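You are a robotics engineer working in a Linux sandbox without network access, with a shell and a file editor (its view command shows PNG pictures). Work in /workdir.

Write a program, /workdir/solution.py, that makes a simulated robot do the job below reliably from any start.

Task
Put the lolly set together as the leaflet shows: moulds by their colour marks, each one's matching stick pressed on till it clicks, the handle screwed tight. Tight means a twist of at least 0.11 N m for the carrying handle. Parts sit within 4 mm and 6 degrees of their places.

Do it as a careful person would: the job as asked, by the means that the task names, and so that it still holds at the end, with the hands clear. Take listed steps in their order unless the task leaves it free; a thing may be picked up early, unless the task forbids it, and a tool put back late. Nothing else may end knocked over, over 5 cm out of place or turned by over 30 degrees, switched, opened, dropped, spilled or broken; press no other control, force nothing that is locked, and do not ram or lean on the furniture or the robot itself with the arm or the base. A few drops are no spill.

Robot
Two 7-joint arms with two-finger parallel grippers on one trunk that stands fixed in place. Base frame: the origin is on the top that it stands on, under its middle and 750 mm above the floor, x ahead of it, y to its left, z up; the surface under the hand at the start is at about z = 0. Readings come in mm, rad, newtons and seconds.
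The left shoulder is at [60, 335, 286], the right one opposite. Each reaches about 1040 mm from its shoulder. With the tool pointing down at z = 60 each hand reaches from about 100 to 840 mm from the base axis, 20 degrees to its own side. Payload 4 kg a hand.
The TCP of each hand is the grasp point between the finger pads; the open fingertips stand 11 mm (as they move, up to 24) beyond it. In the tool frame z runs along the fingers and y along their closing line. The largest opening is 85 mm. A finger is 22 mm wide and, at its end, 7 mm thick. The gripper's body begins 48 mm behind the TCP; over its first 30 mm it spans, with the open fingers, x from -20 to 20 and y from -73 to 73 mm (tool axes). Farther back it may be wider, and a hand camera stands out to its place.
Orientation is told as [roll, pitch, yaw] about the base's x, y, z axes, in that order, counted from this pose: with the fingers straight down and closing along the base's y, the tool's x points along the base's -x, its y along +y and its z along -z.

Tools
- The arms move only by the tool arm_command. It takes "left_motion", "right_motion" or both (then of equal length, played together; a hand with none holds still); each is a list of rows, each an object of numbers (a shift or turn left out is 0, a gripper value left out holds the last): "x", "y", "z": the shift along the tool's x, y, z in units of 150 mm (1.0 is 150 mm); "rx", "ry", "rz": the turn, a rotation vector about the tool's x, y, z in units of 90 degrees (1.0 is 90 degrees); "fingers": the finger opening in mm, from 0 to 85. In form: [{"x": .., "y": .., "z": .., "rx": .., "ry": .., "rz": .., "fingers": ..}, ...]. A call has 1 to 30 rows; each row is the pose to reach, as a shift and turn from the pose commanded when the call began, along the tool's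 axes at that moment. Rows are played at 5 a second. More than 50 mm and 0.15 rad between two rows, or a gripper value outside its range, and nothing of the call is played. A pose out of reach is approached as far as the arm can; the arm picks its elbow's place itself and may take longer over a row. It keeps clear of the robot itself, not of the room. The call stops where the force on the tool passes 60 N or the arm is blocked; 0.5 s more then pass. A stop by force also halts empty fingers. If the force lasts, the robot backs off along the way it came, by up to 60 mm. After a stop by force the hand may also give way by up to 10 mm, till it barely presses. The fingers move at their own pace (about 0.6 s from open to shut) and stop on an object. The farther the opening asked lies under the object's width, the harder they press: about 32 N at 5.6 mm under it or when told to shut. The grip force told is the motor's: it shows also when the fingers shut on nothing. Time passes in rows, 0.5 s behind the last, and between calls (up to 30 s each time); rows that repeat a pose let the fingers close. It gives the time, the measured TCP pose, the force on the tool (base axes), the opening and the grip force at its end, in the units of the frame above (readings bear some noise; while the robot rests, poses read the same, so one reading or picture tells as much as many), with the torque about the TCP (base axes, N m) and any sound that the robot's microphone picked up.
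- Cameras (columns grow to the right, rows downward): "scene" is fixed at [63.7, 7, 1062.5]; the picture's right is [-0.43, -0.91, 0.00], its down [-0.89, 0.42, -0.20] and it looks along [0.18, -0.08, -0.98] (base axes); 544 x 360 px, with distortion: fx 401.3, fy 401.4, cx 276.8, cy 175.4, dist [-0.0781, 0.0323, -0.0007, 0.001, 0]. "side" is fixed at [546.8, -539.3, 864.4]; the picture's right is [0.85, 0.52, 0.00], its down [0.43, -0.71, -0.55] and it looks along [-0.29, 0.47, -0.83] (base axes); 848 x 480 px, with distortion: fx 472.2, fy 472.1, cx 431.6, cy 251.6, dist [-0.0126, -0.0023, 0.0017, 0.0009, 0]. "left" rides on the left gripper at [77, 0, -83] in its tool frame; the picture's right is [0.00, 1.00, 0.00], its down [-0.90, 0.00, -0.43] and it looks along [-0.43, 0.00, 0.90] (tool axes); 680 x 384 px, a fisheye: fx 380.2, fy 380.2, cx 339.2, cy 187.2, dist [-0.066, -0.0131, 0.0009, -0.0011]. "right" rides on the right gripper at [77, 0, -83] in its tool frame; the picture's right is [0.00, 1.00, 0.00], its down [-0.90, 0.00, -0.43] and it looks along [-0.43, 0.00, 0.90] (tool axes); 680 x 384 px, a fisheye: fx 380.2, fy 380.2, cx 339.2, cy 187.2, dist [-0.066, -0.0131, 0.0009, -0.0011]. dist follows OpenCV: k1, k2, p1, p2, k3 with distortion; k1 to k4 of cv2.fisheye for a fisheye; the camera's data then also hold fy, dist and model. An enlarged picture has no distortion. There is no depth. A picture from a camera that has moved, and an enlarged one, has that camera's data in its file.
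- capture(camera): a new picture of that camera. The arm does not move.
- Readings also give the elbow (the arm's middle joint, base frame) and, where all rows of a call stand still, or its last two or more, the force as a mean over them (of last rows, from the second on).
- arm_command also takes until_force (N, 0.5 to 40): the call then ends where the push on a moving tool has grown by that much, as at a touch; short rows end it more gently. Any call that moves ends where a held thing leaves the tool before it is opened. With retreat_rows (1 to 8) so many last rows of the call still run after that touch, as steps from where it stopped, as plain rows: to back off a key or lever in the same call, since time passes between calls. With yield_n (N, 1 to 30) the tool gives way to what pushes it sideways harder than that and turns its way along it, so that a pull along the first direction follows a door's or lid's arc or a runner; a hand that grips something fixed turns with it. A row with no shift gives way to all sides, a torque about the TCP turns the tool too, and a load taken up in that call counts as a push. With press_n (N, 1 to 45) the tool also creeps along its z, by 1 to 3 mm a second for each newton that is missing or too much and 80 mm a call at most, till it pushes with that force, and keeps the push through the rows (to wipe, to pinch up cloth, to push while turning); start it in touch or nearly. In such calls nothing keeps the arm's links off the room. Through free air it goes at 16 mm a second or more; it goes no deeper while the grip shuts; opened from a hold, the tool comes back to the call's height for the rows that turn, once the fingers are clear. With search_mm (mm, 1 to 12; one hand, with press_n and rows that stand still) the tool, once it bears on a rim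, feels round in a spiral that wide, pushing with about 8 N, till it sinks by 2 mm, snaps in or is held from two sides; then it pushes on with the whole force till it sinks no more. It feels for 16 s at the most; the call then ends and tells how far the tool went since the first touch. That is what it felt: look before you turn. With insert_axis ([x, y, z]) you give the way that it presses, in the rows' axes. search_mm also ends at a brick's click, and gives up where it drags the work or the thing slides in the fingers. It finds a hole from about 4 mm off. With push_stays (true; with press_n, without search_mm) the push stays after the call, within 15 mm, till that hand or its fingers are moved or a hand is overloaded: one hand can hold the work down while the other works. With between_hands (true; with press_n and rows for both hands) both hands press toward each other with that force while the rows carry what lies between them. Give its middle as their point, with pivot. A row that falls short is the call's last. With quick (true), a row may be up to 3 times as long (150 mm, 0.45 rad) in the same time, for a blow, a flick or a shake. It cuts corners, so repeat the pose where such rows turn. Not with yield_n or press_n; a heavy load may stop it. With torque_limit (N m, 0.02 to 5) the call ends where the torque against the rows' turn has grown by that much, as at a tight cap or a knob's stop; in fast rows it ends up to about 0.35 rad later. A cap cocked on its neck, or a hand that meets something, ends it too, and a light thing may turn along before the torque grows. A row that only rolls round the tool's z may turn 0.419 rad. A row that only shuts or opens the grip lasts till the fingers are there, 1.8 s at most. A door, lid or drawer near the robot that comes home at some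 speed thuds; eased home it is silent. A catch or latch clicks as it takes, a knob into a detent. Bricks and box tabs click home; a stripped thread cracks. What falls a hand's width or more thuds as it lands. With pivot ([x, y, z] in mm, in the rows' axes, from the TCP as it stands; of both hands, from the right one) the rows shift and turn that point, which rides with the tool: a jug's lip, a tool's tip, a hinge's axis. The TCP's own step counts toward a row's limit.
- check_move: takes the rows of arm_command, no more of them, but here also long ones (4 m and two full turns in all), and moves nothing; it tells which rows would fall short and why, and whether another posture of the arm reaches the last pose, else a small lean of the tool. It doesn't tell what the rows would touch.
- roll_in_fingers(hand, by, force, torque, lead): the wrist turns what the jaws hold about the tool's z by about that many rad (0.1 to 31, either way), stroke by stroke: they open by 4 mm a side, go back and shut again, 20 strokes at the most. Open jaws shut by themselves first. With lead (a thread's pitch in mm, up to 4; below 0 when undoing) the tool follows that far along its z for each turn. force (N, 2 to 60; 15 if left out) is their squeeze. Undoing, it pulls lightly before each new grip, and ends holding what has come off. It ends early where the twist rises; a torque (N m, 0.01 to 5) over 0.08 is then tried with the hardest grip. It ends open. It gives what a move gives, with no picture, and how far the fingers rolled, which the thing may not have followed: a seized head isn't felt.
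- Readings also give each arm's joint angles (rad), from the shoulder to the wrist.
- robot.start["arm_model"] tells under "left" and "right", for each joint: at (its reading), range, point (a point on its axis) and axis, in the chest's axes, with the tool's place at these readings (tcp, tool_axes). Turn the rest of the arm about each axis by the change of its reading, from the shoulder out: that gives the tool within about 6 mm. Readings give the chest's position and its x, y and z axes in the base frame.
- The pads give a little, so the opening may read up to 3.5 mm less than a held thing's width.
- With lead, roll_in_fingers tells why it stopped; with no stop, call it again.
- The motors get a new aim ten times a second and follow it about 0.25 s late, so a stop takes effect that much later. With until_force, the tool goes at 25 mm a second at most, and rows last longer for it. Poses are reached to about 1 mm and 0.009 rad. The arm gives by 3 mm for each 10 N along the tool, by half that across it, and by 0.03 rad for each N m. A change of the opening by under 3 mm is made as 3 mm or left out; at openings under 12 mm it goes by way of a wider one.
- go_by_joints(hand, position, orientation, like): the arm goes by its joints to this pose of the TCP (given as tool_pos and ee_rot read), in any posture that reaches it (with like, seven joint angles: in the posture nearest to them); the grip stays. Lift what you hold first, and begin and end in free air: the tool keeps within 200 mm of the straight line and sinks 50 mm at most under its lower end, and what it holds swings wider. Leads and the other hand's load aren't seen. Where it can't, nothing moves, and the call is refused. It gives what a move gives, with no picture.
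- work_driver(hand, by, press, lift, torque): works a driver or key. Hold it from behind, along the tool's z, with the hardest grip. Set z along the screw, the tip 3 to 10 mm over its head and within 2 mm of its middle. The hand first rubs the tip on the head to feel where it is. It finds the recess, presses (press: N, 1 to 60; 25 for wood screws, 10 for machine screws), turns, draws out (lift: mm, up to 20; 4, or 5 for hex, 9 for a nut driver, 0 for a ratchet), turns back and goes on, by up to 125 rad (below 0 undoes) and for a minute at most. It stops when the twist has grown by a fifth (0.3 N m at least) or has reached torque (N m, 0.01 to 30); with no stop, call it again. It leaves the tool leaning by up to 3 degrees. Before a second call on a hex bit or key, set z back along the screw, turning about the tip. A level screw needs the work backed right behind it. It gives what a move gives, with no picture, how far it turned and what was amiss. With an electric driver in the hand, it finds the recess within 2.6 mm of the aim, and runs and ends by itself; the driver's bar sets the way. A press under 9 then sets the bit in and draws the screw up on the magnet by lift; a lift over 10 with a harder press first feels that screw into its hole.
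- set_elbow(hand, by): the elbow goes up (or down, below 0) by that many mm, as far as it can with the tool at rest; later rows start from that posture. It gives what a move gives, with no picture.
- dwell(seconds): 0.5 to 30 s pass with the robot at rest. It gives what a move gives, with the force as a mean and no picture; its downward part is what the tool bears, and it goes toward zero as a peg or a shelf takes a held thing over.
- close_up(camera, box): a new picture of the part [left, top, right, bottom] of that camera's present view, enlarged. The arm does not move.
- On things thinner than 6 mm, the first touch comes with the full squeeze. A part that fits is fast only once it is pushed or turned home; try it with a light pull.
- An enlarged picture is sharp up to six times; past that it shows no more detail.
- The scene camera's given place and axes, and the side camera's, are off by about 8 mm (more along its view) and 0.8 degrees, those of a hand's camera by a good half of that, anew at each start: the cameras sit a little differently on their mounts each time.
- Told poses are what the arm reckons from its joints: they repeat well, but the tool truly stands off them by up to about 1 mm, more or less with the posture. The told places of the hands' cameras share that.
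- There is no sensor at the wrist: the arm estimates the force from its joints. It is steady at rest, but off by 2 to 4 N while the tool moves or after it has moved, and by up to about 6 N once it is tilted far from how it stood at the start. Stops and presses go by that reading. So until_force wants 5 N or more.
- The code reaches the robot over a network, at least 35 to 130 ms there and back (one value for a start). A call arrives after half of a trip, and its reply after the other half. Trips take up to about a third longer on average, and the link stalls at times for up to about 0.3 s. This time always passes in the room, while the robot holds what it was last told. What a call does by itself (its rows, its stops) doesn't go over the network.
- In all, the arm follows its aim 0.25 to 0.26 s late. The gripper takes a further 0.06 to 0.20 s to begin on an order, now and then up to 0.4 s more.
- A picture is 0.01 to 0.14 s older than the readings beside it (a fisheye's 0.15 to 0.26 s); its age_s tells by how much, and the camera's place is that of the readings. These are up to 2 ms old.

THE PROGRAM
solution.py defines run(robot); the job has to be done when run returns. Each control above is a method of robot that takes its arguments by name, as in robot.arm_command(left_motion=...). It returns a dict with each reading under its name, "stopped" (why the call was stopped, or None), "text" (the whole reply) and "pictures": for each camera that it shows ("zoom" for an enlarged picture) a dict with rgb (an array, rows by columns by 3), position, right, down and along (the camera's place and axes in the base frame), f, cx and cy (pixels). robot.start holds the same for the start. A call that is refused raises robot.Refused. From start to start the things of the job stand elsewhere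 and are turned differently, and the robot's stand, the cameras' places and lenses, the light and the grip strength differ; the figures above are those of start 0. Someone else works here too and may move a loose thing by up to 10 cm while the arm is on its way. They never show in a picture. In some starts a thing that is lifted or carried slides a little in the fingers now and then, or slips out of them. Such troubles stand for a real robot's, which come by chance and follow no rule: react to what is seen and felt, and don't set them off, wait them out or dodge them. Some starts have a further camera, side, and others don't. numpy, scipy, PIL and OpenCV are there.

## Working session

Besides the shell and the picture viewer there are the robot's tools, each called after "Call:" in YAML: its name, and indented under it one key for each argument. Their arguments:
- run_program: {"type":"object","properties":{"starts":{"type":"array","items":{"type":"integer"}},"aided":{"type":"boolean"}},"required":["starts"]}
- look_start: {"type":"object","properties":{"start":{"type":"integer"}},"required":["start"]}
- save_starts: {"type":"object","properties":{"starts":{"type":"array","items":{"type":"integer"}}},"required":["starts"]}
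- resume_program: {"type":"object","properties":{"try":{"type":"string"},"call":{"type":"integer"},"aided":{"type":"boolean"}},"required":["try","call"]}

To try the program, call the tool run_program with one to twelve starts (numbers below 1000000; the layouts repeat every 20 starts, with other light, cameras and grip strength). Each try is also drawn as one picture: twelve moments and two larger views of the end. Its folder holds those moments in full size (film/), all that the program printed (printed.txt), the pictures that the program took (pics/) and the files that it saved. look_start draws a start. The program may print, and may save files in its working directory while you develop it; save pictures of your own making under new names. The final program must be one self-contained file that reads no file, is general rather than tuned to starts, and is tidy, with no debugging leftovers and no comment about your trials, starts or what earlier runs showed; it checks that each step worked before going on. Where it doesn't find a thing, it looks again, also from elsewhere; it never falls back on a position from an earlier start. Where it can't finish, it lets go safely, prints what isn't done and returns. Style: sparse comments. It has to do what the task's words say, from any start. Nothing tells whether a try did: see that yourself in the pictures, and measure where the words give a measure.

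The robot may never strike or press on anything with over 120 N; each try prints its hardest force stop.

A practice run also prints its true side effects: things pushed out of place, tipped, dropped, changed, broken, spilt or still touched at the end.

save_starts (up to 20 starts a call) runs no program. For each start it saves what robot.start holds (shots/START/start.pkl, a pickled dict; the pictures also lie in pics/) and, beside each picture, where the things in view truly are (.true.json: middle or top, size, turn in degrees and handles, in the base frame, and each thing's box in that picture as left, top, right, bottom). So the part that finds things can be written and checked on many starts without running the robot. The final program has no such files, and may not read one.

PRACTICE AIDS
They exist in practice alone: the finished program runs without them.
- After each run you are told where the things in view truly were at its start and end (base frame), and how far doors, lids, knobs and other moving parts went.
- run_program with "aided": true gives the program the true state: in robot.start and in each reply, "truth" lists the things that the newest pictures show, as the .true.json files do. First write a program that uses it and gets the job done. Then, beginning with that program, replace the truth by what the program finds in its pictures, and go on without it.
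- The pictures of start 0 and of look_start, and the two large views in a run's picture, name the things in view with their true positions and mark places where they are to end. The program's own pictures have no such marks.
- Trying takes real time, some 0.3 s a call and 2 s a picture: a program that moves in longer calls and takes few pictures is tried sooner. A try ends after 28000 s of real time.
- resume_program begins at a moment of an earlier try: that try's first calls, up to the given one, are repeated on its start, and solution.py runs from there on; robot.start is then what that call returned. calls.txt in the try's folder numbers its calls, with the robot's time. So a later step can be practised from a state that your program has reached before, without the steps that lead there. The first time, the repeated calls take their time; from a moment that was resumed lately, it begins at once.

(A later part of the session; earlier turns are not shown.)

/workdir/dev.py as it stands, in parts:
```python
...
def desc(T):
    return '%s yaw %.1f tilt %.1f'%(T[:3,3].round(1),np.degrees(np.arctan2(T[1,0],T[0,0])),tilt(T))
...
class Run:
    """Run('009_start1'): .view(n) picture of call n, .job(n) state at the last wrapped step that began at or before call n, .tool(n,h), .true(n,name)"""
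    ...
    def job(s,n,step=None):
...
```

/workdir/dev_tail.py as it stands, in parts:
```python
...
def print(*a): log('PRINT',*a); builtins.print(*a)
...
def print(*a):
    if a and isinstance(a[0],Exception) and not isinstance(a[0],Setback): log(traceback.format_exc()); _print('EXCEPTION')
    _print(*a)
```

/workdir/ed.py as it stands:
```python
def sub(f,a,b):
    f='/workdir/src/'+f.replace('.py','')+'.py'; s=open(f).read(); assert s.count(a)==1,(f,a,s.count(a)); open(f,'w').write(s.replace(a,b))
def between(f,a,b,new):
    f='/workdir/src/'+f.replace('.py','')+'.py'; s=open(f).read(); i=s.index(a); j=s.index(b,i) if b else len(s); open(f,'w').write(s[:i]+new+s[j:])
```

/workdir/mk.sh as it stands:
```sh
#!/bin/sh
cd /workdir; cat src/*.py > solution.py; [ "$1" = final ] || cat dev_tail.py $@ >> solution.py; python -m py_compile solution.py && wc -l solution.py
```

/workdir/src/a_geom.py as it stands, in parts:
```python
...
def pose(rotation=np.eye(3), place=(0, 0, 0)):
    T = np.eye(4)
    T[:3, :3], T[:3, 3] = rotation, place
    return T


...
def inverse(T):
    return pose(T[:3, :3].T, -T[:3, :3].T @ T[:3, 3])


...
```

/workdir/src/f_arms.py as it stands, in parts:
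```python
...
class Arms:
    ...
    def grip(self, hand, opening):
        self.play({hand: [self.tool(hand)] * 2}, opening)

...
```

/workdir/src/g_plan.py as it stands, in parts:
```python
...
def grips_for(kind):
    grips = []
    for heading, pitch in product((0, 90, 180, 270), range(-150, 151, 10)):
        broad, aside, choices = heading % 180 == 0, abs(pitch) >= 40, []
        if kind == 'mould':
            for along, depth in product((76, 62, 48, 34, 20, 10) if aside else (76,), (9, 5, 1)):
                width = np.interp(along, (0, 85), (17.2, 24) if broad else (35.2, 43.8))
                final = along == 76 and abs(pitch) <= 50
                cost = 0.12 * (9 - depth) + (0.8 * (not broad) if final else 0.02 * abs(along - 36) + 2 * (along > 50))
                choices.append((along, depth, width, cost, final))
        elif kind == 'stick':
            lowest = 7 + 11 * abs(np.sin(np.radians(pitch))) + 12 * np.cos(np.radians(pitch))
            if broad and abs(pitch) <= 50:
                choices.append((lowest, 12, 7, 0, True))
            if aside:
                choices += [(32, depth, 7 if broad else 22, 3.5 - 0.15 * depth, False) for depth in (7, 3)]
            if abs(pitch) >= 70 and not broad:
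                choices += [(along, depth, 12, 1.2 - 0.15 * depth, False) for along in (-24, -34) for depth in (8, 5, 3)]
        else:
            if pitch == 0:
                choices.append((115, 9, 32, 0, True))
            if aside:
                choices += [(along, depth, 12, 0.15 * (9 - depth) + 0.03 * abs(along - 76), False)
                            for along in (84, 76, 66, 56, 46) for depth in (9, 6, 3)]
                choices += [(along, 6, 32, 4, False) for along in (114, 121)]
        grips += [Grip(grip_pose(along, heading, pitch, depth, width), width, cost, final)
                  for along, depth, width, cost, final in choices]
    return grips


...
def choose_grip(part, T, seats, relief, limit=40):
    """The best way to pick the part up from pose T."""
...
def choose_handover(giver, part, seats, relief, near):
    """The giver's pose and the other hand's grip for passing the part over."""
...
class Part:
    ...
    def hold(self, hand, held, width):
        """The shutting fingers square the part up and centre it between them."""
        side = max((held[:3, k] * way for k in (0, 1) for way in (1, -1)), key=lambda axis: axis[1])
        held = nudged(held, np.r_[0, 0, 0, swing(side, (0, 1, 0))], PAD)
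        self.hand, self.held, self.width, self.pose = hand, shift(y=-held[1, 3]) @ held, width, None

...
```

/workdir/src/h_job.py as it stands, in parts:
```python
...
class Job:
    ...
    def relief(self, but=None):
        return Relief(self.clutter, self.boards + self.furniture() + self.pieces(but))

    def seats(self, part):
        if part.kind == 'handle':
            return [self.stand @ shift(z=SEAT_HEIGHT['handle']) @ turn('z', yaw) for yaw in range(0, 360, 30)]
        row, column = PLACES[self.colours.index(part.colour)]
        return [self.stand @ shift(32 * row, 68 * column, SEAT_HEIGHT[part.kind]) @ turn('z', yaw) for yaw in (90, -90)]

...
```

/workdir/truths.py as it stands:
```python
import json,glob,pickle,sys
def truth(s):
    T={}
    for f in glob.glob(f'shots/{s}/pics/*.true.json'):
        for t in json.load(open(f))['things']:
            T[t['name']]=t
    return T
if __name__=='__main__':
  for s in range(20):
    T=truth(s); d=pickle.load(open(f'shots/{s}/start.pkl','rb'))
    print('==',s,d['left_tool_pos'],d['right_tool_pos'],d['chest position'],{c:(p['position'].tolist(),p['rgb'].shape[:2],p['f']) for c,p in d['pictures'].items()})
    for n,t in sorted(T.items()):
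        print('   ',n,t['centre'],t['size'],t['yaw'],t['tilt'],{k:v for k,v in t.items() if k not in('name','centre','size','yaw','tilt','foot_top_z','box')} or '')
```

```bash
cd /workdir; cat src/c_vision.py src/d_stand.py
```

```text
# ---------------------------------------------------------------- pictures

HUES = {'red': (-18, -10, 9, 15), 'orange': (11, 17, 30, 34), 'yellow': (38.5, 43, 54, 62),
        'green': (98, 106, 140, 155), 'blue': (195, 205, 228, 238), 'purple': (250, 262, 300, 318)}
PALEST = {'red': 0.36, 'orange': 0.42, 'yellow': 0.38, 'green': 0.26, 'blue': 0.34, 'purple': 0.26}
LOOSE, ERECT, FLAT = (20, 20, 20, 20, 20, 20), (20, 20, 20, 0.01, 0.01, 20), (20, 20, 0.01, 0.01, 0.01, 20)


def sample(image, uv, outside=0.0):
    uv = uv.astype(np.float32)
    return cv2.remap(image, uv[..., 0], uv[..., 1], cv2.INTER_LINEAR, borderValue=outside)


def fill(mask, uv, value=1):
    cv2.fillConvexPoly(mask, cv2.convexHull(np.round(uv * 16).astype(np.int32)), value, shift=4)


class View:
    """An enlarged hand-camera picture; mount is that camera's shared correction."""

    def __init__(self, picture, mount, gap):
        u, _, v = np.linalg.svd(np.array([picture['right'], picture['down'], picture['along']], float).T)
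        self.told, self.mount = pose(u @ v, picture['position']), mount
        self.f, self.centre = picture['f'], np.array([picture['cx'], picture['cy']])
        rgb = cv2.GaussianBlur(picture['rgb'].astype(np.float32), (0, 0), 0.7)
        some = rgb[::4, ::4].reshape(-1, 3)
        grey = some[(np.ptp(some, axis=1) < 0.25 * some.max(1)) & (some.max(1) > 80) & (some.max(1) < 245)]
        if len(grey) > 500:
            rgb /= np.median(grey / grey.mean(1, keepdims=True), axis=0)
        self.rgb, self.maps = rgb, {}
        self.grain = np.percentile(norm(np.gradient(np.log(rgb[::8] + 25), axis=1)), 35)
        hidden = np.zeros(rgb.shape[:2], np.uint8)
        for piece in fingers(gap):
            fill(hidden, self.pixels(apply(inverse(CAMERA @ mount), grown(piece, 1.5))))
        self.clear = 1 - hidden

    @property
    def place(self):
        return self.told @ self.mount

    def without(self, pieces):
        """This view with the given pieces blanked out."""
        view = copy(self)
        view.clear = self.clear.copy()
        for piece in pieces:
            fill(view.clear, self.project(grown(piece, 1)), 0)
        return view

    def pixels(self, local):
        return local[..., :2] / np.maximum(local[..., 2:], 5.0) * self.f + self.centre

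    def project(self, points):
        return self.pixels(apply(inverse(self.place), points))

    def on_level(self, uv, z):
        rays = np.c_[(uv - self.centre) / self.f, np.ones(len(uv))] @ self.place[:3, :3].T
        return self.place[:3, 3] + rays * ((z - self.place[2, 3]) / rays[:, 2])[:, None]

    def scale(self, point):
        return self.f / max(apply(inverse(self.place), point)[2], 5.0)

    def shows(self, points):
        return sample(self.clear, self.project(points).reshape(1, -1, 2))[0] > 0.5

    def colour(self, name):
        """How surely each pixel has this colour, 0 to 255."""
        if name not in self.maps:
            hue, sat, value = cv2.split(cv2.cvtColor(self.rgb / 255, cv2.COLOR_RGB2HSV))
            hue = (hue + 30) % 360 - 30
            a, b, c, d = HUES[name]
            palest = PALEST[name] + (0.022 * np.maximum(hue - 20, 0) if name == 'orange' else 0)
            sure = ramp(hue, a, b) * ramp(hue, d, c) * ramp(sat - palest, -0.07, 0.07) * ramp(sat * value, 0.015, 0.04)
            self.maps[name] = (255 * sure).astype(np.uint8)
        return self.maps[name]


def outline(shape, T, view, spacing=4.0):
    """Points on the shape's silhouette and round its flat pieces: in its own frame, in pixels, normals, piece."""
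    C = inverse(view.place) @ T
    eye, hulls, found = inverse(C)[:3, 3], {}, []
    for number, piece in enumerate(shape):
        flat = np.ptp(piece[:, 2]) == 0
        if flat and found and angle(eye - piece.mean(0), (0, 0, 1)) > 72:
            continue
        uv = view.pixels(apply(C, piece))
        corners = cv2.convexHull(uv.astype(np.float32), returnPoints=False).ravel()
        following = np.roll(corners, -1)
        sides = uv[following] - uv[corners]
        length = norm(sides) + 1e-9
        normals = np.c_[sides[:, 1], -sides[:, 0]] / length[:, None]
        if not flat:
            hulls[number] = normals, (normals * uv[corners]).sum(1)
        ends = np.cumsum(length)
        count = int(np.clip(ends[-1] / spacing, 8, 160))
        along = (np.arange(count) + 0.5) * ends[-1] / count
        k = np.searchsorted(ends, along)
        part = ((ends[k] - along) / length[k])[:, None]
        points = piece[corners[k]] * part + piece[following[k]] * (1 - part)
        found.append((points, view.pixels(apply(C, points)), normals[k], np.full(count, number)))
    points, uv, normals, owner = map(np.concatenate, zip(*found))
    keep, flat = sample(view.clear, uv[None])[0] > 0.5, ~np.isin(owner, list(hulls))
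    for number, (n, d) in hulls.items():
        keep &= flat | (owner == number) | ((uv @ n.T - d).max(1) > 0.5)
    return points[keep], uv[keep], normals[keep], owner[keep]


def find_edges(view, uv, normals, colours, reach):
    """Offset in pixels of the likeliest edge along each normal, and how clear that edge is."""
    steps = np.arange(-reach - 4, reach + 5)
    line = uv[:, None] + steps[:, None] * normals[:, None]
    across = normals[:, None, ::-1] * (1, -1)
    rgb = sum(sample(view.rgb, line + k * across) for k in (-1.5, 0, 1.5)) / 3
    rise = np.gradient(np.log(rgb + 25), axis=1)
    strength, clear = np.zeros((2, *rise.shape[:2]))
    for name in set(colours):
        own = colours == name
        if name == 'plain':
            strength[own] = np.maximum(norm(rise[own]) - 2 * view.grain, 0)
            clear[own] = strength[own] / (strength[own] + 0.03)
        elif name == 'dark':
            strength[own] = np.maximum(rise[own].mean(2), 0)
            clear[own] = strength[own] ** 2 / (strength[own] ** 2 + 0.06 ** 2)
        else:
            strength[own] = norm(rise[own] - 0.6 * rise[own].mean(2, keepdims=True))
            inside = ndimage.uniform_filter1d(sample(view.colour(name), line[own]) / 255, 3, axis=1)
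            border = np.maximum(np.roll(inside, 3, 1), 0.35) * (1 - np.roll(inside, -3, 1))  # glare may bleach the inside
            clear[own] = border * strength[own] / (strength[own] + 0.04)
    clear *= ndimage.minimum_filter1d(sample(view.clear, line), 7, axis=1)
    clear *= strength >= ndimage.maximum_filter1d(strength, 3, axis=1)
    k = 4 + (clear * np.exp(-0.5 * (steps / reach) ** 2))[:, 4:-4].argmax(1)
    rows = np.arange(len(uv))
    a, b, c = (strength[rows, k + j] for j in (-1, 0, 1))
    return steps[k] + np.clip(0.5 * (c - a) / np.maximum(2 * b - a - c, 1e-6), -0.5, 0.5), clear[rows, k]


def fit(shape, colour, T, views, reach=6.0, trust=LOOSE, axes=np.eye(3), pivot=None):
    """Moves the shape onto the edges in the views; returns its pose and the share of its outline on edges.
    trust: how far (mm, degrees) it may shift along these axes and turn about them through its point pivot."""
    pivot = np.vstack(shape).mean(0) if pivot is None else pivot
    slack = np.ravel([(0.002 * view.f, 0.002 * view.f, 0.0005 * view.f, 0.0005 * view.f) for view in views])
    stiffness = 1 / np.r_[trust[:3], np.radians(trust[3:]), slack] ** 2  # each view may be shifted, and its edges swollen
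    names = np.broadcast_to(colour, len(shape))
    gone, share = np.zeros(len(stiffness)), 0.0
    for width in np.maximum(reach * np.array([1, 1, 0.7, 0.5, 0.35, 0.25, 0.2, 0.2]), 1.0):
        about, rows = apply(T, pivot), []
        for k, view in enumerate(views):
            points, uv, normals, owner = outline(shape, T, view)
            if not len(uv):
                continue
            scale, own = view.scale(about), slice(6 + 4 * k, 10 + 4 * k)
            span = max(2, int(round(width * scale)))
            J = np.zeros((len(uv), len(gone)))
            J[:, own] = np.c_[normals, names[owner] == 'dark', names[owner] != 'dark']
            offset, weight = find_edges(view, uv + (J @ gone)[:, None] * normals, normals, names[owner], span)
            world = apply(T, points)
            local = apply(inverse(view.place), world)
            g = np.c_[normals, -(normals * local[:, :2]).sum(1) / local[:, 2]] * view.f / local[:, 2:]
            g = g @ view.place[:3, :3].T
            J[:, :6] = np.c_[g @ axes, np.cross(world - about, g) @ axes]
            hit = (weight > 0.15) & (abs(offset) < max(1.2, 0.6 * scale))
            rows.append((J, offset, weight * min(1, 25 / len(uv)), np.full(len(uv), 0.35 * span), hit))
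        if not rows:
            return T, 0.0
        J, offset, weight, spread, hit = map(np.concatenate, zip(*rows))
        step, share = np.zeros(len(gone)), hit.mean()
        for _ in range(4):
            w = weight / (spread ** 2 + (offset - J @ step) ** 2)
            step = np.linalg.solve(J.T * w @ J + np.diag(stiffness), J.T @ (w * offset) - stiffness * gone)
        T, gone = nudged(T, np.r_[axes @ step[:3], axes @ step[3:6]], about), gone + step
    return T, share

# ---------------------------------------------------------------- the stand, and the cameras' mounts

def spot_stand(view):
    """The stand's pose and the colours of those of its marks that this view shows."""
    seen = []
    for name in COLOURS:
        for blob in cv2.findContours((view.colour(name) > 128).astype(np.uint8), cv2.RETR_EXTERNAL, cv2.CHAIN_APPROX_NONE)[0]:
            if len(blob) > 25:
                flat = view.on_level(blob[:, 0].astype(float), DECK)[:, :2].astype(np.float32)
                middle, size, heading = cv2.minAreaRect(flat)
                if 30 < max(size) < 41 and 6 < min(size) < 14 and cv2.contourArea(flat) > 0.7 * size[0] * size[1]:
                    seen.append((name, np.array(middle), (heading + 90 * (size[0] < size[1])) % 180 - 90))
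    middles = np.array([mark.mean(0) for mark in MARKS])
    best = None, {}
    for _, middle, heading in seen:
        for mark in middles:
            T = shift(*middle) @ turn('z', heading) @ shift(*-mark[:2])
            pairs = {k: s for k, m in enumerate(apply(T, middles)[:, :2]) for s in seen if norm(s[1] - m) < 14}
            if len(pairs) > max(3, len(best[1])) and len({PLACES[k][1] for k in pairs} - {0}) == 2:
                a, b = middles[list(pairs), :2], np.array([s[1] for s in pairs.values()])
                yaw = np.angle(((b - b.mean(0)) @ (1, 1j) * ((a - a.mean(0)) @ (1, -1j))).sum(), deg=True)
                best = shift(*b.mean(0)) @ turn('z', yaw) @ shift(*-a.mean(0)), {k: s[0] for k, s in pairs.items()}
    return best


def calibrate(views, stand, colours):
    """Corrects the mount of one hand's camera from its views of the marks; returns the stand's pose."""
    corners = np.vstack(MARKS)
    fits = [(view, *fit(MARKS, colours, stand, [view], reach=12)) for view in views]
    seen = [(view, view.project(apply(T, corners))) for view, T, share in fits if share > 0.6]
    if len(seen) < 3:
        raise Setback('the colour marks were not seen well enough')

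    def small(v):
        return pose(matrix(v[3:] / 300), v[:3])

    def moved(x):
        return shift(*x[:2]) @ stand @ turn('z', x[2])

    def errors(x):
        points = apply(moved(x), corners)
        misfit = [view.pixels(apply(inverse(view.told @ small(x[3:9] + e)), points)) - uv
                  for (view, uv), e in zip(seen, x[9:].reshape(-1, 6))]
        return np.r_[np.ravel(misfit) / 0.3, x[3:9] / 5, x[9:] / 0.35]

    x = least_squares(errors, np.zeros(9 + 6 * len(seen))).x
    if abs(x[9:]).max() > 2:
        raise Setback('the views of the stand do not agree')
    views[0].mount[:] = small(x[3:9])
    return moved(x)
```

```bash
cd /workdir; python - <<'E'
from ed import *
sub('g_plan','''                choices += [(32, depth, 7 if broad else 22, 3.5 - 0.15 * depth, False) for depth in (7, 3)]
''','''                choices += [(32, depth, 7 if broad else 22, 3.5 - 0.15 * depth, False) for depth in (7, 3)]
            if abs(abs(pitch) - 90) <= 10 and broad:
                choices.append((20, 5, 7, 4, False))
''')
E
cat > t23.py <<'E'
from dev import *
R=Run('023_start36'); j=R.job(341,'pick'); p=j.part; rel=j.relief(p); s=j.seats(p)
a=choose_grip(p,p.pose,s,rel); print(a.cost,a.hand,a.grip.width,a.grip.final,desc(a.grip.pose),desc(p.pose@a.grip.pose))
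p.hold(a.hand,inverse(a.grip.pose),8)
o,g=choose_handover(a.hand,p,s,rel,np.array([380,-100,200])); print(desc(o),g.width,g.final,desc(g.pose))
E
python t23.py; ./mk.sh
```

```text
8.027097785975556 right 7 False [18.7  0.  23.3] yaw 0.0 tilt 100.0 [319.9 -93.6 133.8] yaw 98.7 tilt 175.9
[ 380.  -110.9  179.2] yaw 13.8 tilt 133.3 12 False [ -0.   15.  -39.5] yaw -90.0 tilt 70.0
1836 solution.py
```

Call:
run_program:
  starts: [110,111,112,113,114,115,116,117,118,119]
  aided: false

```text
start 110: the program ran to its end; ended at 795 s after 396 calls; force stops 0; side effects: none; picture: runs/024_start110/film.png
truly, at the start (base frame, mm): lolly stand middle [299.0, -90.0, 35.0], turned -99.0 degrees; red lolly mould middle [313.0, -415.0, 53.0], turned -90.0 degrees; orange lolly mould middle [364.0, -565.0, 43.0], turned 19.0 degrees; yellow lolly mould middle [362.0, 341.0, 53.0], turned 80.0 degrees; green lolly mould middle [288.0, 125.0, 53.0], turned 140.0 degrees; blue lolly mould middle [316.0, -356.0, 53.0], turned -170.0 degrees; purple lolly mould middle [313.0, 235.0, 53.0], turned -93.0 degrees; red lolly stick middle [216.0, 168.0, 75.0], turned -93.0 degrees; orange lolly stick middle [220.0, 239.0, 75.0], turned -93.0 degrees; yellow lolly stick middle [220.0, -415.0, 75.0], turned -90.0 degrees; green lolly stick middle [220.0, -487.0, 75.0], turned -90.0 degrees; blue lolly stick middle [223.0, 311.0, 75.0], turned -93.0 degrees; purple lolly stick middle [220.0, -343.0, 75.0], turned -90.0 degrees; carrying handle middle [416.0, -375.0, 20.0], turned 38.0 degrees; lid middle [550.0, 190.0, 201.0], turned -78.0 degrees; almond drink carton middle [550.0, 190.0, 102.0], turned -78.0 degrees
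truly, at the end (base frame, mm): lolly stand middle [299.0, -90.0, 35.0], turned -99.0 degrees; red lolly mould middle [342.0, -27.0, 51.0], turned 81.0 degrees; orange lolly mould middle [332.0, -95.0, 51.0], turned 81.0 degrees; yellow lolly mould middle [320.0, -162.0, 51.0], turned 81.0 degrees; green lolly mould middle [279.0, -18.0, 51.0], turned 81.0 degrees; blue lolly mould middle [267.0, -84.0, 51.0], turned -99.0 degrees; purple lolly mould middle [257.0, -152.0, 51.0], turned -99.0 degrees; red lolly stick middle [342.0, -28.0, 86.0], turned 81.0 degrees; orange lolly stick middle [331.0, -95.0, 86.0], turned 81.0 degrees; yellow lolly stick middle [320.0, -161.0, 86.0], turned 80.0 degrees; green lolly stick middle [279.0, -18.0, 86.0], turned 81.0 degrees; blue lolly stick middle [267.0, -84.0, 86.0], turned 80.0 degrees; purple lolly stick middle [257.0, -152.0, 86.0], turned -99.0 degrees; carrying handle middle [299.0, -90.0, 122.0], turned 53.0 degrees; lid middle [550.0, 190.0, 201.0], turned -78.0 degrees; lid middle [600.0, 330.0, 109.0], turned -82.0 degrees
The lolly set is put together.

start 111: the program ran to its end; ended at 916 s after 464 calls; force stops 0; side effects: none; picture: runs/024_start111/film.png
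truly, at the start (base frame, mm): lolly stand middle [274.0, -71.0, 35.0], turned -100.0 degrees; red lolly mould middle [313.0, -365.0, 53.0], turned -90.0 degrees; orange lolly mould middle [342.0, -481.0, 53.0], turned 0.0 degrees; yellow lolly mould middle [399.0, 452.0, 18.0], turned -167.0 degrees; green lolly mould middle [368.0, 249.0, 53.0], turned -154.0 degrees; blue lolly mould middle [339.0, -186.0, 20.0], turned 76.0 degrees; purple lolly mould middle [317.0, 271.0, 53.0], turned -87.0 degrees; red lolly stick middle [227.0, 195.0, 75.0], turned -87.0 degrees; orange lolly stick middle [224.0, 267.0, 75.0], turned -87.0 degrees; yellow lolly stick middle [220.0, -365.0, 75.0], turned -90.0 degrees; green lolly stick middle [220.0, -437.0, 75.0], turned -90.0 degrees; blue lolly stick middle [221.0, 339.0, 75.0], turned -87.0 degrees; purple lolly stick middle [220.0, -293.0, 75.0], turned -90.0 degrees; carrying handle middle [433.0, -219.0, 16.0], turned 52.0 degrees; lid middle [550.0, 240.0, 201.0], turned -78.0 degrees; almond drink carton middle [550.0, 240.0, 102.0], turned -78.0 degrees
truly, at the end (base frame, mm): lolly stand middle [274.0, -71.0, 35.0], turned -100.0 degrees; red lolly mould middle [318.0, -11.0, 51.0], turned 80.0 degrees; orange lolly mould middle [306.0, -78.0, 51.0], turned 80.0 degrees; yellow lolly mould middle [294.0, -144.0, 51.0], turned -100.0 degrees; green lolly mould middle [254.0, 1.0, 51.0], turned 80.0 degrees; blue lolly mould middle [243.0, -65.0, 51.0], turned 80.0 degrees; purple lolly mould middle [231.0, -133.0, 51.0], turned 80.0 degrees; red lolly stick middle [318.0, -11.0, 86.0], turned 79.0 degrees; orange lolly stick middle [306.0, -78.0, 86.0], turned 80.0 degrees; yellow lolly stick middle [294.0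, -145.0, 86.0], turned 80.0 degrees; green lolly stick middle [254.0, 1.0, 86.0], turned 80.0 degrees; blue lolly stick middle [243.0, -66.0, 86.0], turned -101.0 degrees; purple lolly stick middle [230.0, -134.0, 86.0], turned -100.0 degrees; carrying handle middle [274.0, -71.0, 122.0], turned -39.0 degrees; lid middle [550.0, 240.0, 201.0], turned -78.0 degrees; lid middle [600.0, 380.0, 109.0], turned -82.0 degrees
The lolly set is put together.

start 112: the program ran to its end; ended at 836 s after 432 calls; force stops 0; side effects: none; picture: runs/024_start112/film.png
truly, at the start (base frame, mm): lolly stand middle [287.0, 5.0, 35.0], turned -74.0 degrees; red lolly mould middle [309.0, -320.0, 53.0], turned -87.0 degrees; orange lolly mould middle [353.0, -371.0, 53.0], turned 178.0 degrees; yellow lolly mould middle [430.0, 350.0, 53.0], turned -174.0 degrees; green lolly mould middle [303.0, 188.0, 53.0], turned -126.0 degrees; blue lolly mould middle [346.0, -168.0, 43.0], turned 140.0 degrees; purple lolly mould middle [322.0, 309.0, 53.0], turned -91.0 degrees; red lolly stick middle [228.0, 239.0, 75.0], turned -91.0 degrees; orange lolly stick middle [229.0, 311.0, 75.0], turned -91.0 degrees; yellow lolly stick middle [216.0, -325.0, 75.0], turned -87.0 degrees; green lolly stick middle [220.0, -397.0, 75.0], turned -87.0 degrees; blue lolly stick middle [231.0, 383.0, 75.0], turned -91.0 degrees; purple lolly stick middle [213.0, -253.0, 75.0], turned -87.0 degrees; carrying handle middle [457.0, -163.0, 11.0], turned -5.0 degrees; lid middle [550.0, 290.0, 201.0], turned -78.0 degrees; almond drink carton middle [550.0, 290.0, 102.0], turned -78.0 degrees
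truly, at the end (base frame, mm): lolly stand middle [287.0, 5.0, 35.0], turned -74.0 degrees; red lolly mould middle [299.0, 79.0, 51.0], turned -74.0 degrees; orange lolly mould middle [318.0, 13.0, 51.0], turned -74.0 degrees; yellow lolly mould middle [336.0, -51.0, 51.0], turned 106.0 degrees; green lolly mould middle [236.0, 62.0, 51.0], turned -74.0 degrees; blue lolly mould middle [256.0, -3.0, 51.0], turned 107.0 degrees; purple lolly mould middle [276.0, -69.0, 51.0], turned -74.0 degrees; red lolly stick middle [299.0, 79.0, 86.0], turned -74.0 degrees; orange lolly stick middle [317.0, 14.0, 86.0], turned -75.0 degrees; yellow lolly stick middle [336.0, -52.0, 86.0], turned -74.0 degrees; green lolly stick middle [236.0, 63.0, 86.0], turned 106.0 degrees; blue lolly stick middle [256.0, -4.0, 86.0], turned 106.0 degrees; purple lolly stick middle [276.0, -69.0, 86.0], turned 106.0 degrees; carrying handle middle [287.0, 5.0, 122.0], turned 143.0 degrees; lid middle [550.0, 290.0, 201.0], turned -78.0 degrees; almond drink carton middle [550.0, 290.0, 102.0], turned -78.0 degrees
a part slipped out of the fingers
The lolly set is put together.

start 113: the program ran to its end; ended at 795 s after 420 calls; force stops 0; side effects: none; picture: runs/024_start113/film.png
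truly, at the start (base frame, mm): lolly stand middle [285.0, -19.0, 35.0], turned -89.0 degrees; red lolly mould middle [307.0, -330.0, 53.0], turned -84.0 degrees; orange lolly mould middle [345.0, -417.0, 53.0], turned 109.0 degrees; yellow lolly mould middle [282.0, 352.0, 53.0], turned 92.0 degrees; green lolly mould middle [266.0, 138.0, 11.0], turned 3.0 degrees; blue lolly mould middle [337.0, -226.0, 53.0], turned -174.0 degrees; purple lolly mould middle [320.0, 305.0, 53.0], turned -93.0 degrees; red lolly stick middle [223.0, 238.0, 75.0], turned -93.0 degrees; orange lolly stick middle [227.0, 310.0, 75.0], turned -93.0 degrees; yellow lolly stick middle [215.0, -339.0, 75.0], turned -84.0 degrees; green lolly stick middle [222.0, -411.0, 75.0], turned -84.0 degrees; blue lolly stick middle [231.0, 382.0, 75.0], turned -93.0 degrees; purple lolly stick middle [207.0, -268.0, 75.0], turned -84.0 degrees; carrying handle middle [421.0, -110.0, 11.0], turned 129.0 degrees; lid middle [550.0, 290.0, 201.0], turned -78.0 degrees; almond drink carton middle [550.0, 290.0, 102.0], turned -78.0 degrees
truly, at the end (base frame, mm): lolly stand middle [285.0, -18.0, 35.0], turned -90.0 degrees; red lolly mould middle [317.0, 49.0, 51.0], turned 90.0 degrees; orange lolly mould middle [316.0, -19.0, 51.0], turned -90.0 degrees; yellow lolly mould middle [317.0, -86.0, 51.0], turned 90.0 degrees; green lolly mould middle [252.0, 49.0, 51.0], turned 90.0 degrees; blue lolly mould middle [253.0, -19.0, 51.0], turned -90.0 degrees; purple lolly mould middle [254.0, -87.0, 51.0], turned 90.0 degrees; red lolly stick middle [317.0, 49.0, 86.0], turned -90.0 degrees; orange lolly stick middle [316.0, -20.0, 86.0], turned -90.0 degrees; yellow lolly stick middle [317.0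, -86.0, 86.0], turned -90.0 degrees; green lolly stick middle [252.0, 50.0, 86.0], turned 90.0 degrees; blue lolly stick middle [253.0, -19.0, 86.0], turned 90.0 degrees; purple lolly stick middle [254.0, -87.0, 86.0], turned -90.0 degrees; carrying handle middle [285.0, -18.0, 122.0], turned 3.0 degrees; lid middle [550.0, 290.0, 201.0], turned -78.0 degrees; almond drink carton middle [550.0, 290.0, 102.0], turned -78.0 degrees
The lolly set is put together.

start 114: the program ran to its end; ended at 773 s after 391 calls; force stops 0; side effects: none; picture: runs/024_start114/film.png
truly, at the start (base frame, mm): lolly stand middle [313.0, 5.0, 35.0], turned -92.0 degrees; red lolly mould middle [313.0, -315.0, 53.0], turned -90.0 degrees; orange lolly mould middle [281.0, -397.0, 53.0], turned -26.0 degrees; yellow lolly mould middle [420.0, 399.0, 53.0], turned -110.0 degrees; green lolly mould middle [311.0, 173.0, 43.0], turned -130.0 degrees; blue lolly mould middle [270.0, -159.0, 43.0], turned -122.0 degrees; purple lolly mould middle [321.0, 323.0, 53.0], turned -88.0 degrees; red lolly stick middle [231.0, 248.0, 75.0], turned -88.0 degrees; orange lolly stick middle [228.0, 320.0, 75.0], turned -88.0 degrees; yellow lolly stick middle [220.0, -315.0, 75.0], turned -90.0 degrees; green lolly stick middle [220.0, -387.0, 75.0], turned -90.0 degrees; blue lolly stick middle [225.0, 392.0, 75.0], turned -88.0 degrees; purple lolly stick middle [220.0, -243.0, 75.0], turned -90.0 degrees; carrying handle middle [360.0, -216.0, 21.0], turned -177.0 degrees; lid middle [550.0, 290.0, 201.0], turned -78.0 degrees; almond drink carton middle [550.0, 290.0, 102.0], turned -78.0 degrees
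truly, at the end (base frame, mm): lolly stand middle [313.0, 5.0, 35.0], turned -92.0 degrees; red lolly mould middle [346.0, 73.0, 51.0], turned 89.0 degrees; orange lolly mould middle [345.0, 4.0, 51.0], turned 88.0 degrees; yellow lolly mould middle [343.0, -64.0, 51.0], turned 88.0 degrees; green lolly mould middle [283.0, 74.0, 51.0], turned 89.0 degrees; blue lolly mould middle [280.0, 6.0, 51.0], turned -91.0 degrees; purple lolly mould middle [278.0, -61.0, 51.0], turned 88.0 degrees; red lolly stick middle [346.0, 72.0, 86.0], turned 88.0 degrees; orange lolly stick middle [345.0, 3.0, 86.0], turned -92.0 degrees; yellow lolly stick middle [343.0, -64.0, 86.0], turned 88.0 degrees; green lolly stick middle [283.0, 75.0, 86.0], turned 89.0 degrees; blue lolly stick middle [280.0, 6.0, 86.0], turned 89.0 degrees; purple lolly stick middle [278.0, -61.0, 86.0], turned -92.0 degrees; carrying handle middle [313.0, 5.0, 122.0], turned 61.0 degrees; lid middle [550.0, 290.0, 201.0], turned -78.0 degrees; almond drink carton middle [550.0, 290.0, 102.0], turned -78.0 degrees
The lolly set is put together.

start 115: the program ran to its end; ended at 985 s after 499 calls; force stops 0; side effects: none; picture: runs/024_start115/film.png
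truly, at the start (base frame, mm): lolly stand middle [299.0, 1.0, 35.0], turned -103.0 degrees; red lolly mould middle [313.0, -315.0, 53.0], turned -90.0 degrees; orange lolly mould middle [407.0, -503.0, 11.0], turned 5.0 degrees; yellow lolly mould middle [396.0, 375.0, 53.0], turned -134.0 degrees; green lolly mould middle [315.0, 150.0, 11.0], turned -112.0 degrees; blue lolly mould middle [403.0, -192.0, 53.0], turned -1.0 degrees; purple lolly mould middle [317.0, 311.0, 53.0], turned -101.0 degrees; red lolly stick middle [212.0, 257.0, 75.0], turned -101.0 degrees; orange lolly stick middle [225.0, 328.0, 75.0], turned -101.0 degrees; yellow lolly stick middle [220.0, -315.0, 75.0], turned -90.0 degrees; green lolly stick middle [220.0, -387.0, 75.0], turned -90.0 degrees; blue lolly stick middle [238.0, 398.0, 75.0], turned -101.0 degrees; purple lolly stick middle [220.0, -243.0, 75.0], turned -90.0 degrees; carrying handle middle [460.0, -242.0, 17.0], turned 32.0 degrees; lid middle [550.0, 290.0, 201.0], turned -78.0 degrees; almond drink carton middle [550.0, 290.0, 102.0], turned -78.0 degrees
truly, at the end (base frame, mm): lolly stand middle [299.0, 1.0, 35.0], turned -104.0 degrees; red lolly mould middle [347.0, 60.0, 51.0], turned 76.0 degrees; orange lolly mould middle [330.0, -7.0, 51.0], turned 76.0 degrees; yellow lolly mould middle [313.0, -72.0, 51.0], turned 76.0 degrees; green lolly mould middle [284.0, 75.0, 51.0], turned -104.0 degrees; blue lolly mould middle [267.0, 9.0, 51.0], turned 76.0 degrees; purple lolly mould middle [251.0, -57.0, 51.0], turned -104.0 degrees; red lolly stick middle [347.0, 60.0, 86.0], turned 75.0 degrees; orange lolly stick middle [330.0, -6.0, 86.0], turned -104.0 degrees; yellow lolly stick middle [313.0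, -72.0, 86.0], turned -104.0 degrees; green lolly stick middle [284.0, 76.0, 86.0], turned 76.0 degrees; blue lolly stick middle [267.0, 9.0, 86.0], turned 76.0 degrees; purple lolly stick middle [251.0, -56.0, 86.0], turned -103.0 degrees; carrying handle middle [299.0, 1.0, 122.0], turned 17.0 degrees; lid middle [550.0, 290.0, 201.0], turned -78.0 degrees; almond drink carton middle [550.0, 290.0, 102.0], turned -78.0 degrees
a part slipped out of the fingers
The lolly set is put together.

start 116: the program ran to its end; ended at 802 s after 420 calls; force stops 0; side effects: none; picture: runs/024_start116/film.png
truly, at the start (base frame, mm): lolly stand middle [281.0, -64.0, 35.0], turned -81.0 degrees; red lolly mould middle [313.0, -365.0, 53.0], turned -90.0 degrees; orange lolly mould middle [350.0, -512.0, 43.0], turned 164.0 degrees; yellow lolly mould middle [396.0, 331.0, 53.0], turned -22.0 degrees; green lolly mould middle [365.0, 169.0, 53.0], turned 60.0 degrees; blue lolly mould middle [298.0, -284.0, 53.0], turned 7.0 degrees; purple lolly mould middle [319.0, 253.0, 53.0], turned -92.0 degrees; red lolly stick middle [223.0, 184.0, 75.0], turned -92.0 degrees; orange lolly stick middle [226.0, 256.0, 75.0], turned -92.0 degrees; yellow lolly stick middle [220.0, -365.0, 75.0], turned -90.0 degrees; green lolly stick middle [220.0, -437.0, 75.0], turned -90.0 degrees; blue lolly stick middle [228.0, 328.0, 75.0], turned -92.0 degrees; purple lolly stick middle [220.0, -293.0, 75.0], turned -90.0 degrees; carrying handle middle [434.0, -239.0, 16.0], turned 69.0 degrees; lid middle [550.0, 240.0, 201.0], turned -78.0 degrees; almond drink carton middle [550.0, 240.0, 102.0], turned -78.0 degrees
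truly, at the end (base frame, mm): lolly stand middle [281.0, -64.0, 35.0], turned -81.0 degrees; red lolly mould middle [302.0, 8.0, 51.0], turned -81.0 degrees; orange lolly mould middle [312.0, -59.0, 51.0], turned -81.0 degrees; yellow lolly mould middle [324.0, -126.0, 51.0], turned -81.0 degrees; green lolly mould middle [239.0, -2.0, 51.0], turned 99.0 degrees; blue lolly mould middle [250.0, -69.0, 51.0], turned 99.0 degrees; purple lolly mould middle [261.0, -136.0, 51.0], turned 99.0 degrees; red lolly stick middle [302.0, 7.0, 86.0], turned -81.0 degrees; orange lolly stick middle [312.0, -59.0, 86.0], turned -81.0 degrees; yellow lolly stick middle [324.0, -126.0, 86.0], turned -81.0 degrees; green lolly stick middle [239.0, -1.0, 86.0], turned 99.0 degrees; blue lolly stick middle [250.0, -69.0, 86.0], turned 100.0 degrees; purple lolly stick middle [261.0, -136.0, 86.0], turned -81.0 degrees; carrying handle middle [281.0, -64.0, 122.0], turned -50.0 degrees; lid middle [550.0, 240.0, 201.0], turned -78.0 degrees; lid middle [600.0, 380.0, 109.0], turned -82.0 degrees
a part slipped out of the fingers
The lolly set is put together.

start 117: the program ran to its end; ended at 764 s after 393 calls; force stops 0; side effects: none; picture: runs/024_start117/film.png
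truly, at the start (base frame, mm): lolly stand middle [275.0, 78.0, 35.0], turned -83.0 degrees; red lolly mould middle [308.0, -221.0, 53.0], turned -92.0 degrees; orange lolly mould middle [366.0, -320.0, 53.0], turned -166.0 degrees; yellow lolly mould middle [426.0, 498.0, 53.0], turned 105.0 degrees; green lolly mould middle [402.0, 314.0, 53.0], turned 119.0 degrees; blue lolly mould middle [337.0, -107.0, 53.0], turned -169.0 degrees; purple lolly mould middle [315.0, 401.0, 53.0], turned -102.0 degrees; red lolly stick middle [209.0, 349.0, 75.0], turned -102.0 degrees; orange lolly stick middle [224.0, 420.0, 75.0], turned -102.0 degrees; yellow lolly stick middle [215.0, -217.0, 75.0], turned -92.0 degrees; green lolly stick middle [212.0, -289.0, 75.0], turned -92.0 degrees; blue lolly stick middle [239.0, 490.0, 75.0], turned -102.0 degrees; purple lolly stick middle [218.0, -145.0, 75.0], turned -92.0 degrees; carrying handle middle [477.0, -195.0, 16.0], turned -27.0 degrees; lid middle [550.0, 390.0, 201.0], turned -78.0 degrees; lid middle [600.0, 530.0, 109.0], turned -82.0 degrees
truly, at the end (base frame, mm): lolly stand middle [274.0, 79.0, 35.0], turned -83.0 degrees; red lolly mould middle [299.0, 150.0, 51.0], turned 96.0 degrees; orange lolly mould middle [306.0, 82.0, 51.0], turned -83.0 degrees; yellow lolly mould middle [314.0, 15.0, 51.0], turned -83.0 degrees; green lolly mould middle [234.0, 142.0, 51.0], turned 97.0 degrees; blue lolly mould middle [242.0, 75.0, 51.0], turned -84.0 degrees; purple lolly mould middle [250.0, 8.0, 51.0], turned 97.0 degrees; red lolly stick middle [299.0, 151.0, 86.0], turned -84.0 degrees; orange lolly stick middle [306.0, 82.0, 86.0], turned 97.0 degrees; yellow lolly stick middle [314.0, 16.0, 86.0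], turned -83.0 degrees; green lolly stick middle [234.0, 143.0, 86.0], turned -83.0 degrees; blue lolly stick middle [242.0, 75.0, 86.0], turned 97.0 degrees; purple lolly stick middle [250.0, 9.0, 86.0], turned -84.0 degrees; carrying handle middle [274.0, 79.0, 122.0], turned -113.0 degrees; lid middle [550.0, 390.0, 201.0], turned -78.0 degrees; almond drink carton middle [550.0, 390.0, 102.0], turned -78.0 degrees
The lolly set is put together.

start 118: the program ran to its end; ended at 854 s after 435 calls; force stops 0; side effects: none; picture: runs/024_start118/film.png
truly, at the start (base frame, mm): lolly stand middle [280.0, -31.0, 35.0], turned -95.0 degrees; red lolly mould middle [315.0, -374.0, 53.0], turned -93.0 degrees; orange lolly mould middle [389.0, -469.0, 53.0], turned -154.0 degrees; yellow lolly mould middle [330.0, 424.0, 21.0], turned 179.0 degrees; green lolly mould middle [338.0, 148.0, 53.0], turned -112.0 degrees; blue lolly mould middle [328.0, -231.0, 43.0], turned -74.0 degrees; purple lolly mould middle [314.0, 247.0, 53.0], turned -93.0 degrees; red lolly stick middle [218.0, 180.0, 75.0], turned -93.0 degrees; orange lolly stick middle [222.0, 252.0, 75.0], turned -93.0 degrees; yellow lolly stick middle [222.0, -370.0, 75.0], turned -93.0 degrees; green lolly stick middle [219.0, -442.0, 75.0], turned -93.0 degrees; blue lolly stick middle [225.0, 324.0, 75.0], turned -93.0 degrees; purple lolly stick middle [226.0, -298.0, 75.0], turned -93.0 degrees; carrying handle middle [460.0, -310.0, 16.0], turned 22.0 degrees; lid middle [550.0, 240.0, 201.0], turned -78.0 degrees; almond drink carton middle [550.0, 240.0, 102.0], turned -78.0 degrees
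truly, at the end (base frame, mm): lolly stand middle [280.0, -31.0, 35.0], turned -96.0 degrees; red lolly mould middle [318.0, 35.0, 51.0], turned 84.0 degrees; orange lolly mould middle [311.0, -34.0, 51.0], turned -96.0 degrees; yellow lolly mould middle [305.0, -101.0, 51.0], turned 83.0 degrees; green lolly mould middle [254.0, 40.0, 51.0], turned 84.0 degrees; blue lolly mould middle [248.0, -28.0, 51.0], turned -96.0 degrees; purple lolly mould middle [242.0, -96.0, 51.0], turned -96.0 degrees; red lolly stick middle [318.0, 34.0, 86.0], turned 84.0 degrees; orange lolly stick middle [311.0, -34.0, 86.0], turned -96.0 degrees; yellow lolly stick middle [305.0, -101.0, 86.0], turned 84.0 degrees; green lolly stick middle [254.0, 40.0, 86.0], turned 84.0 degrees; blue lolly stick middle [248.0, -28.0, 86.0], turned -96.0 degrees; purple lolly stick middle [242.0, -96.0, 86.0], turned -95.0 degrees; carrying handle middle [280.0, -31.0, 122.0], turned -123.0 degrees; lid middle [550.0, 240.0, 201.0], turned -78.0 degrees; lid middle [600.0, 380.0, 109.0], turned -82.0 degrees
The lolly set is put together.

start 119: the program ran to its end; ended at 868 s after 435 calls; force stops 0; side effects: none; picture: runs/024_start119/film.png
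truly, at the start (base frame, mm): lolly stand middle [285.0, -21.0, 35.0], turned -85.0 degrees; red lolly mould middle [313.0, -332.0, 53.0], turned -89.0 degrees; orange lolly mould middle [314.0, -410.0, 53.0], turned -89.0 degrees; yellow lolly mould middle [406.0, 398.0, 53.0], turned -172.0 degrees; green lolly mould middle [340.0, 193.0, 43.0], turned -159.0 degrees; blue lolly mould middle [303.0, -193.0, 43.0], turned 179.0 degrees; purple lolly mould middle [316.0, 332.0, 53.0], turned -81.0 degrees; red lolly stick middle [235.0, 247.0, 75.0], turned -81.0 degrees; orange lolly stick middle [224.0, 318.0, 75.0], turned -81.0 degrees; yellow lolly stick middle [220.0, -333.0, 75.0], turned -89.0 degrees; green lolly stick middle [220.0, -405.0, 75.0], turned -89.0 degrees; blue lolly stick middle [213.0, 389.0, 75.0], turned -81.0 degrees; purple lolly stick middle [219.0, -261.0, 75.0], turned -89.0 degrees; carrying handle middle [397.0, -103.0, 11.0], turned 113.0 degrees; lid middle [550.0, 290.0, 201.0], turned -78.0 degrees; lolly leaflet middle [579.0, -14.0, 133.0], turned -90.0 degrees
truly, at the end (base frame, mm): lolly stand middle [285.0, -21.0, 35.0], turned -85.0 degrees; red lolly mould middle [311.0, 49.0, 51.0], turned -85.0 degrees; orange lolly mould middle [317.0, -17.0, 51.0], turned 95.0 degrees; yellow lolly mould middle [322.0, -85.0, 51.0], turned 94.0 degrees; green lolly mould middle [247.0, 44.0, 51.0], turned 94.0 degrees; blue lolly mould middle [252.0, -22.0, 51.0], turned -86.0 degrees; purple lolly mould middle [258.0, -90.0, 51.0], turned -85.0 degrees; red lolly stick middle [311.0, 49.0, 86.0], turned -85.0 degrees; orange lolly stick middle [317.0, -18.0, 86.0], turned -86.0 degrees; yellow lolly stick middle [322.0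, -85.0, 86.0], turned -86.0 degrees; green lolly stick middle [247.0, 45.0, 86.0], turned 94.0 degrees; blue lolly stick middle [252.0, -22.0, 86.0], turned 94.0 degrees; purple lolly stick middle [258.0, -90.0, 86.0], turned -85.0 degrees; carrying handle middle [285.0, -21.0, 122.0], turned -52.0 degrees; lid middle [550.0, 290.0, 201.0], turned -78.0 degrees; almond drink carton middle [550.0, 290.0, 102.0], turned -78.0 degrees
the handle is not seen in its place
The lolly set is put together.
```

```bash
cd /workdir; for d in runs/024_*; do echo $d snaps $(grep -c 'snap' $d/log.txt) tq $(grep -c 'torque asked' $d/log.txt) heard: $(grep -o 'heard[^|]*' $d/log.txt | grep -v snap | sed 's/ at .*//' | sort | uniq -c | tr '\n' ';' | cut -c1-150); done; grep 'lead=' runs/024_start119/log.txt | cut -c1-420; ./lg 024_start119 'lead=' 30 | tail -26
```

```text
runs/024_start110 snaps 6 tq 2 heard:
runs/024_start111 snaps 6 tq 2 heard:
runs/024_start112 snaps 6 tq 2 heard:
runs/024_start113 snaps 6 tq 2 heard:
runs/024_start114 snaps 6 tq 2 heard:
runs/024_start115 snaps 6 tq 2 heard:
runs/024_start116 snaps 6 tq 2 heard:
runs/024_start117 snaps 6 tq 2 heard:
runs/024_start118 snaps 6 tq 2 heard:
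runs/024_start119 snaps 6 tq 2 heard:
#392 t753 hand=right by=31 lead=2.0 torqu=0.17 [285.4, -20.8, 192.0] F[1, -1, 2] g46.1/0  fingers rolled: 14.661|strokes: 6
#393 t792 hand=right by=31 lead=2.0 torqu=0.17 [284.8, -20.8, 190.4] F[2, -1, 1] g46.1/0 STOP the twist at the wrist rose to the torque asked for fingers rolled: 3.822|strokes: 4
#394 t804 hand=right by=31 lead=2.0 torqu=0.19 [284.6, -20.7, 190.3] F[3, -1, 0] g46.4/0 STOP the twist at the wrist rose to the torque asked for fingers rolled: 0.035|strokes: 2
#392 t753 hand=right by=31 lead=2 torqu=0.17 [285.4, -20.8, 192] F[1, -1, 2] g46.1/0 fingers rolled: 14.661|strokes: 6
#393 t792 hand=right by=31 lead=2 torqu=0.17 [284.8, -20.8, 190.4] F[2, -1, 1] g46.1/0 STOP the twist at the wrist rose to the torque asked for fingers rolled: 3.822|strokes: 4
#394 t804 hand=right by=31 lead=2 torqu=0.19 [284.6, -20.7, 190.3] F[3, -1, 0] g46.4/0 STOP the twist at the wrist rose to the torque asked for fingers rolled: 0.035|strokes: 2
#395 t804 right=2 [284.6, -20.7, 190.3] F[3, -1, 0] g46.4/0 
#396 t806 right=6 [284.7, -21.1, 250.5] F[0, -3, 2] g46.4/0 
 track_stand True q1.00 [284.4 -20.2 0. ] yaw 4.8 tilt 0 
 find_in_seat None q0.99 [283.9 -20.9 122.5] yaw -16.9 tilt 0.1 
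PRINT the handle is not seen in its place
#399 t809 right=5 [371.7, -45.4, 308.8] F[1, -2, 2] g85.3/0 
#402 t812 right=14 [279.2, -26.1, 304] F[2, 0, 0] g85.3/0 
#405 t816 right=14 [232.8, 54.6, 308.1] F[2, 0, -1] g85.3/0 
 track_stand True q0.90 [284.5 -20.4 0. ] yaw 4.7 tilt 0 
 find_in_seat [285.2 -20.5 59.4] yaw 3.9 tilt 0.3 q0.35 None 
#408 t820 right=12 [287.8, -6, 309] F[-1, -1, 1] g85.3/0 
#409 t822 right=11 [337.1, -58.1, 310.1] F[0, -2, 2] g85.3/0 
#412 t827 right=17 [279.5, -26.8, 358.4] F[0, -1, 0] g85.3/0 
#415 t831 right=17 [231.8, 18.2, 310.3] F[0, 0, 2] g85.3/0 
 track_stand True q0.87 [284.7 -20.1 0. ] yaw 4.7 tilt 0 
 find_in_seat [322.3 -84.9 91.9] yaw 94.8 tilt 0.3 q0.83 [322.2 -85.2 86. ] yaw 94.7 tilt 0 
 find_in_seat [317. -17.2 93.2] yaw 94.6 tilt 0.5 q0.68 [316.6 -17.5 86. ] yaw 94.7 tilt 0 
 find_in_seat [310.7 49.4 92.5] yaw 94.6 tilt 0.4 q0.88 [311. 50.3 86. ] yaw 94.7 tilt 0 
 find_in_seat [257.7 -89.5 92.3] yaw 94.5 tilt 0.1 q0.84 [258.4 -90.5 86. ] yaw 94.7 tilt 0 
 find_in_seat [252.1 -21.4 93.2] yaw 94.6 tilt 1.1 q0.66 [252.8 -22.7 86. ] yaw 94.7 tilt 0 
 find_in_seat [246.8 45.4 93. ] yaw 94.8 tilt 1.1 q0.81 [247.2 45. 86. ] yaw 94.7 tilt 0 
```

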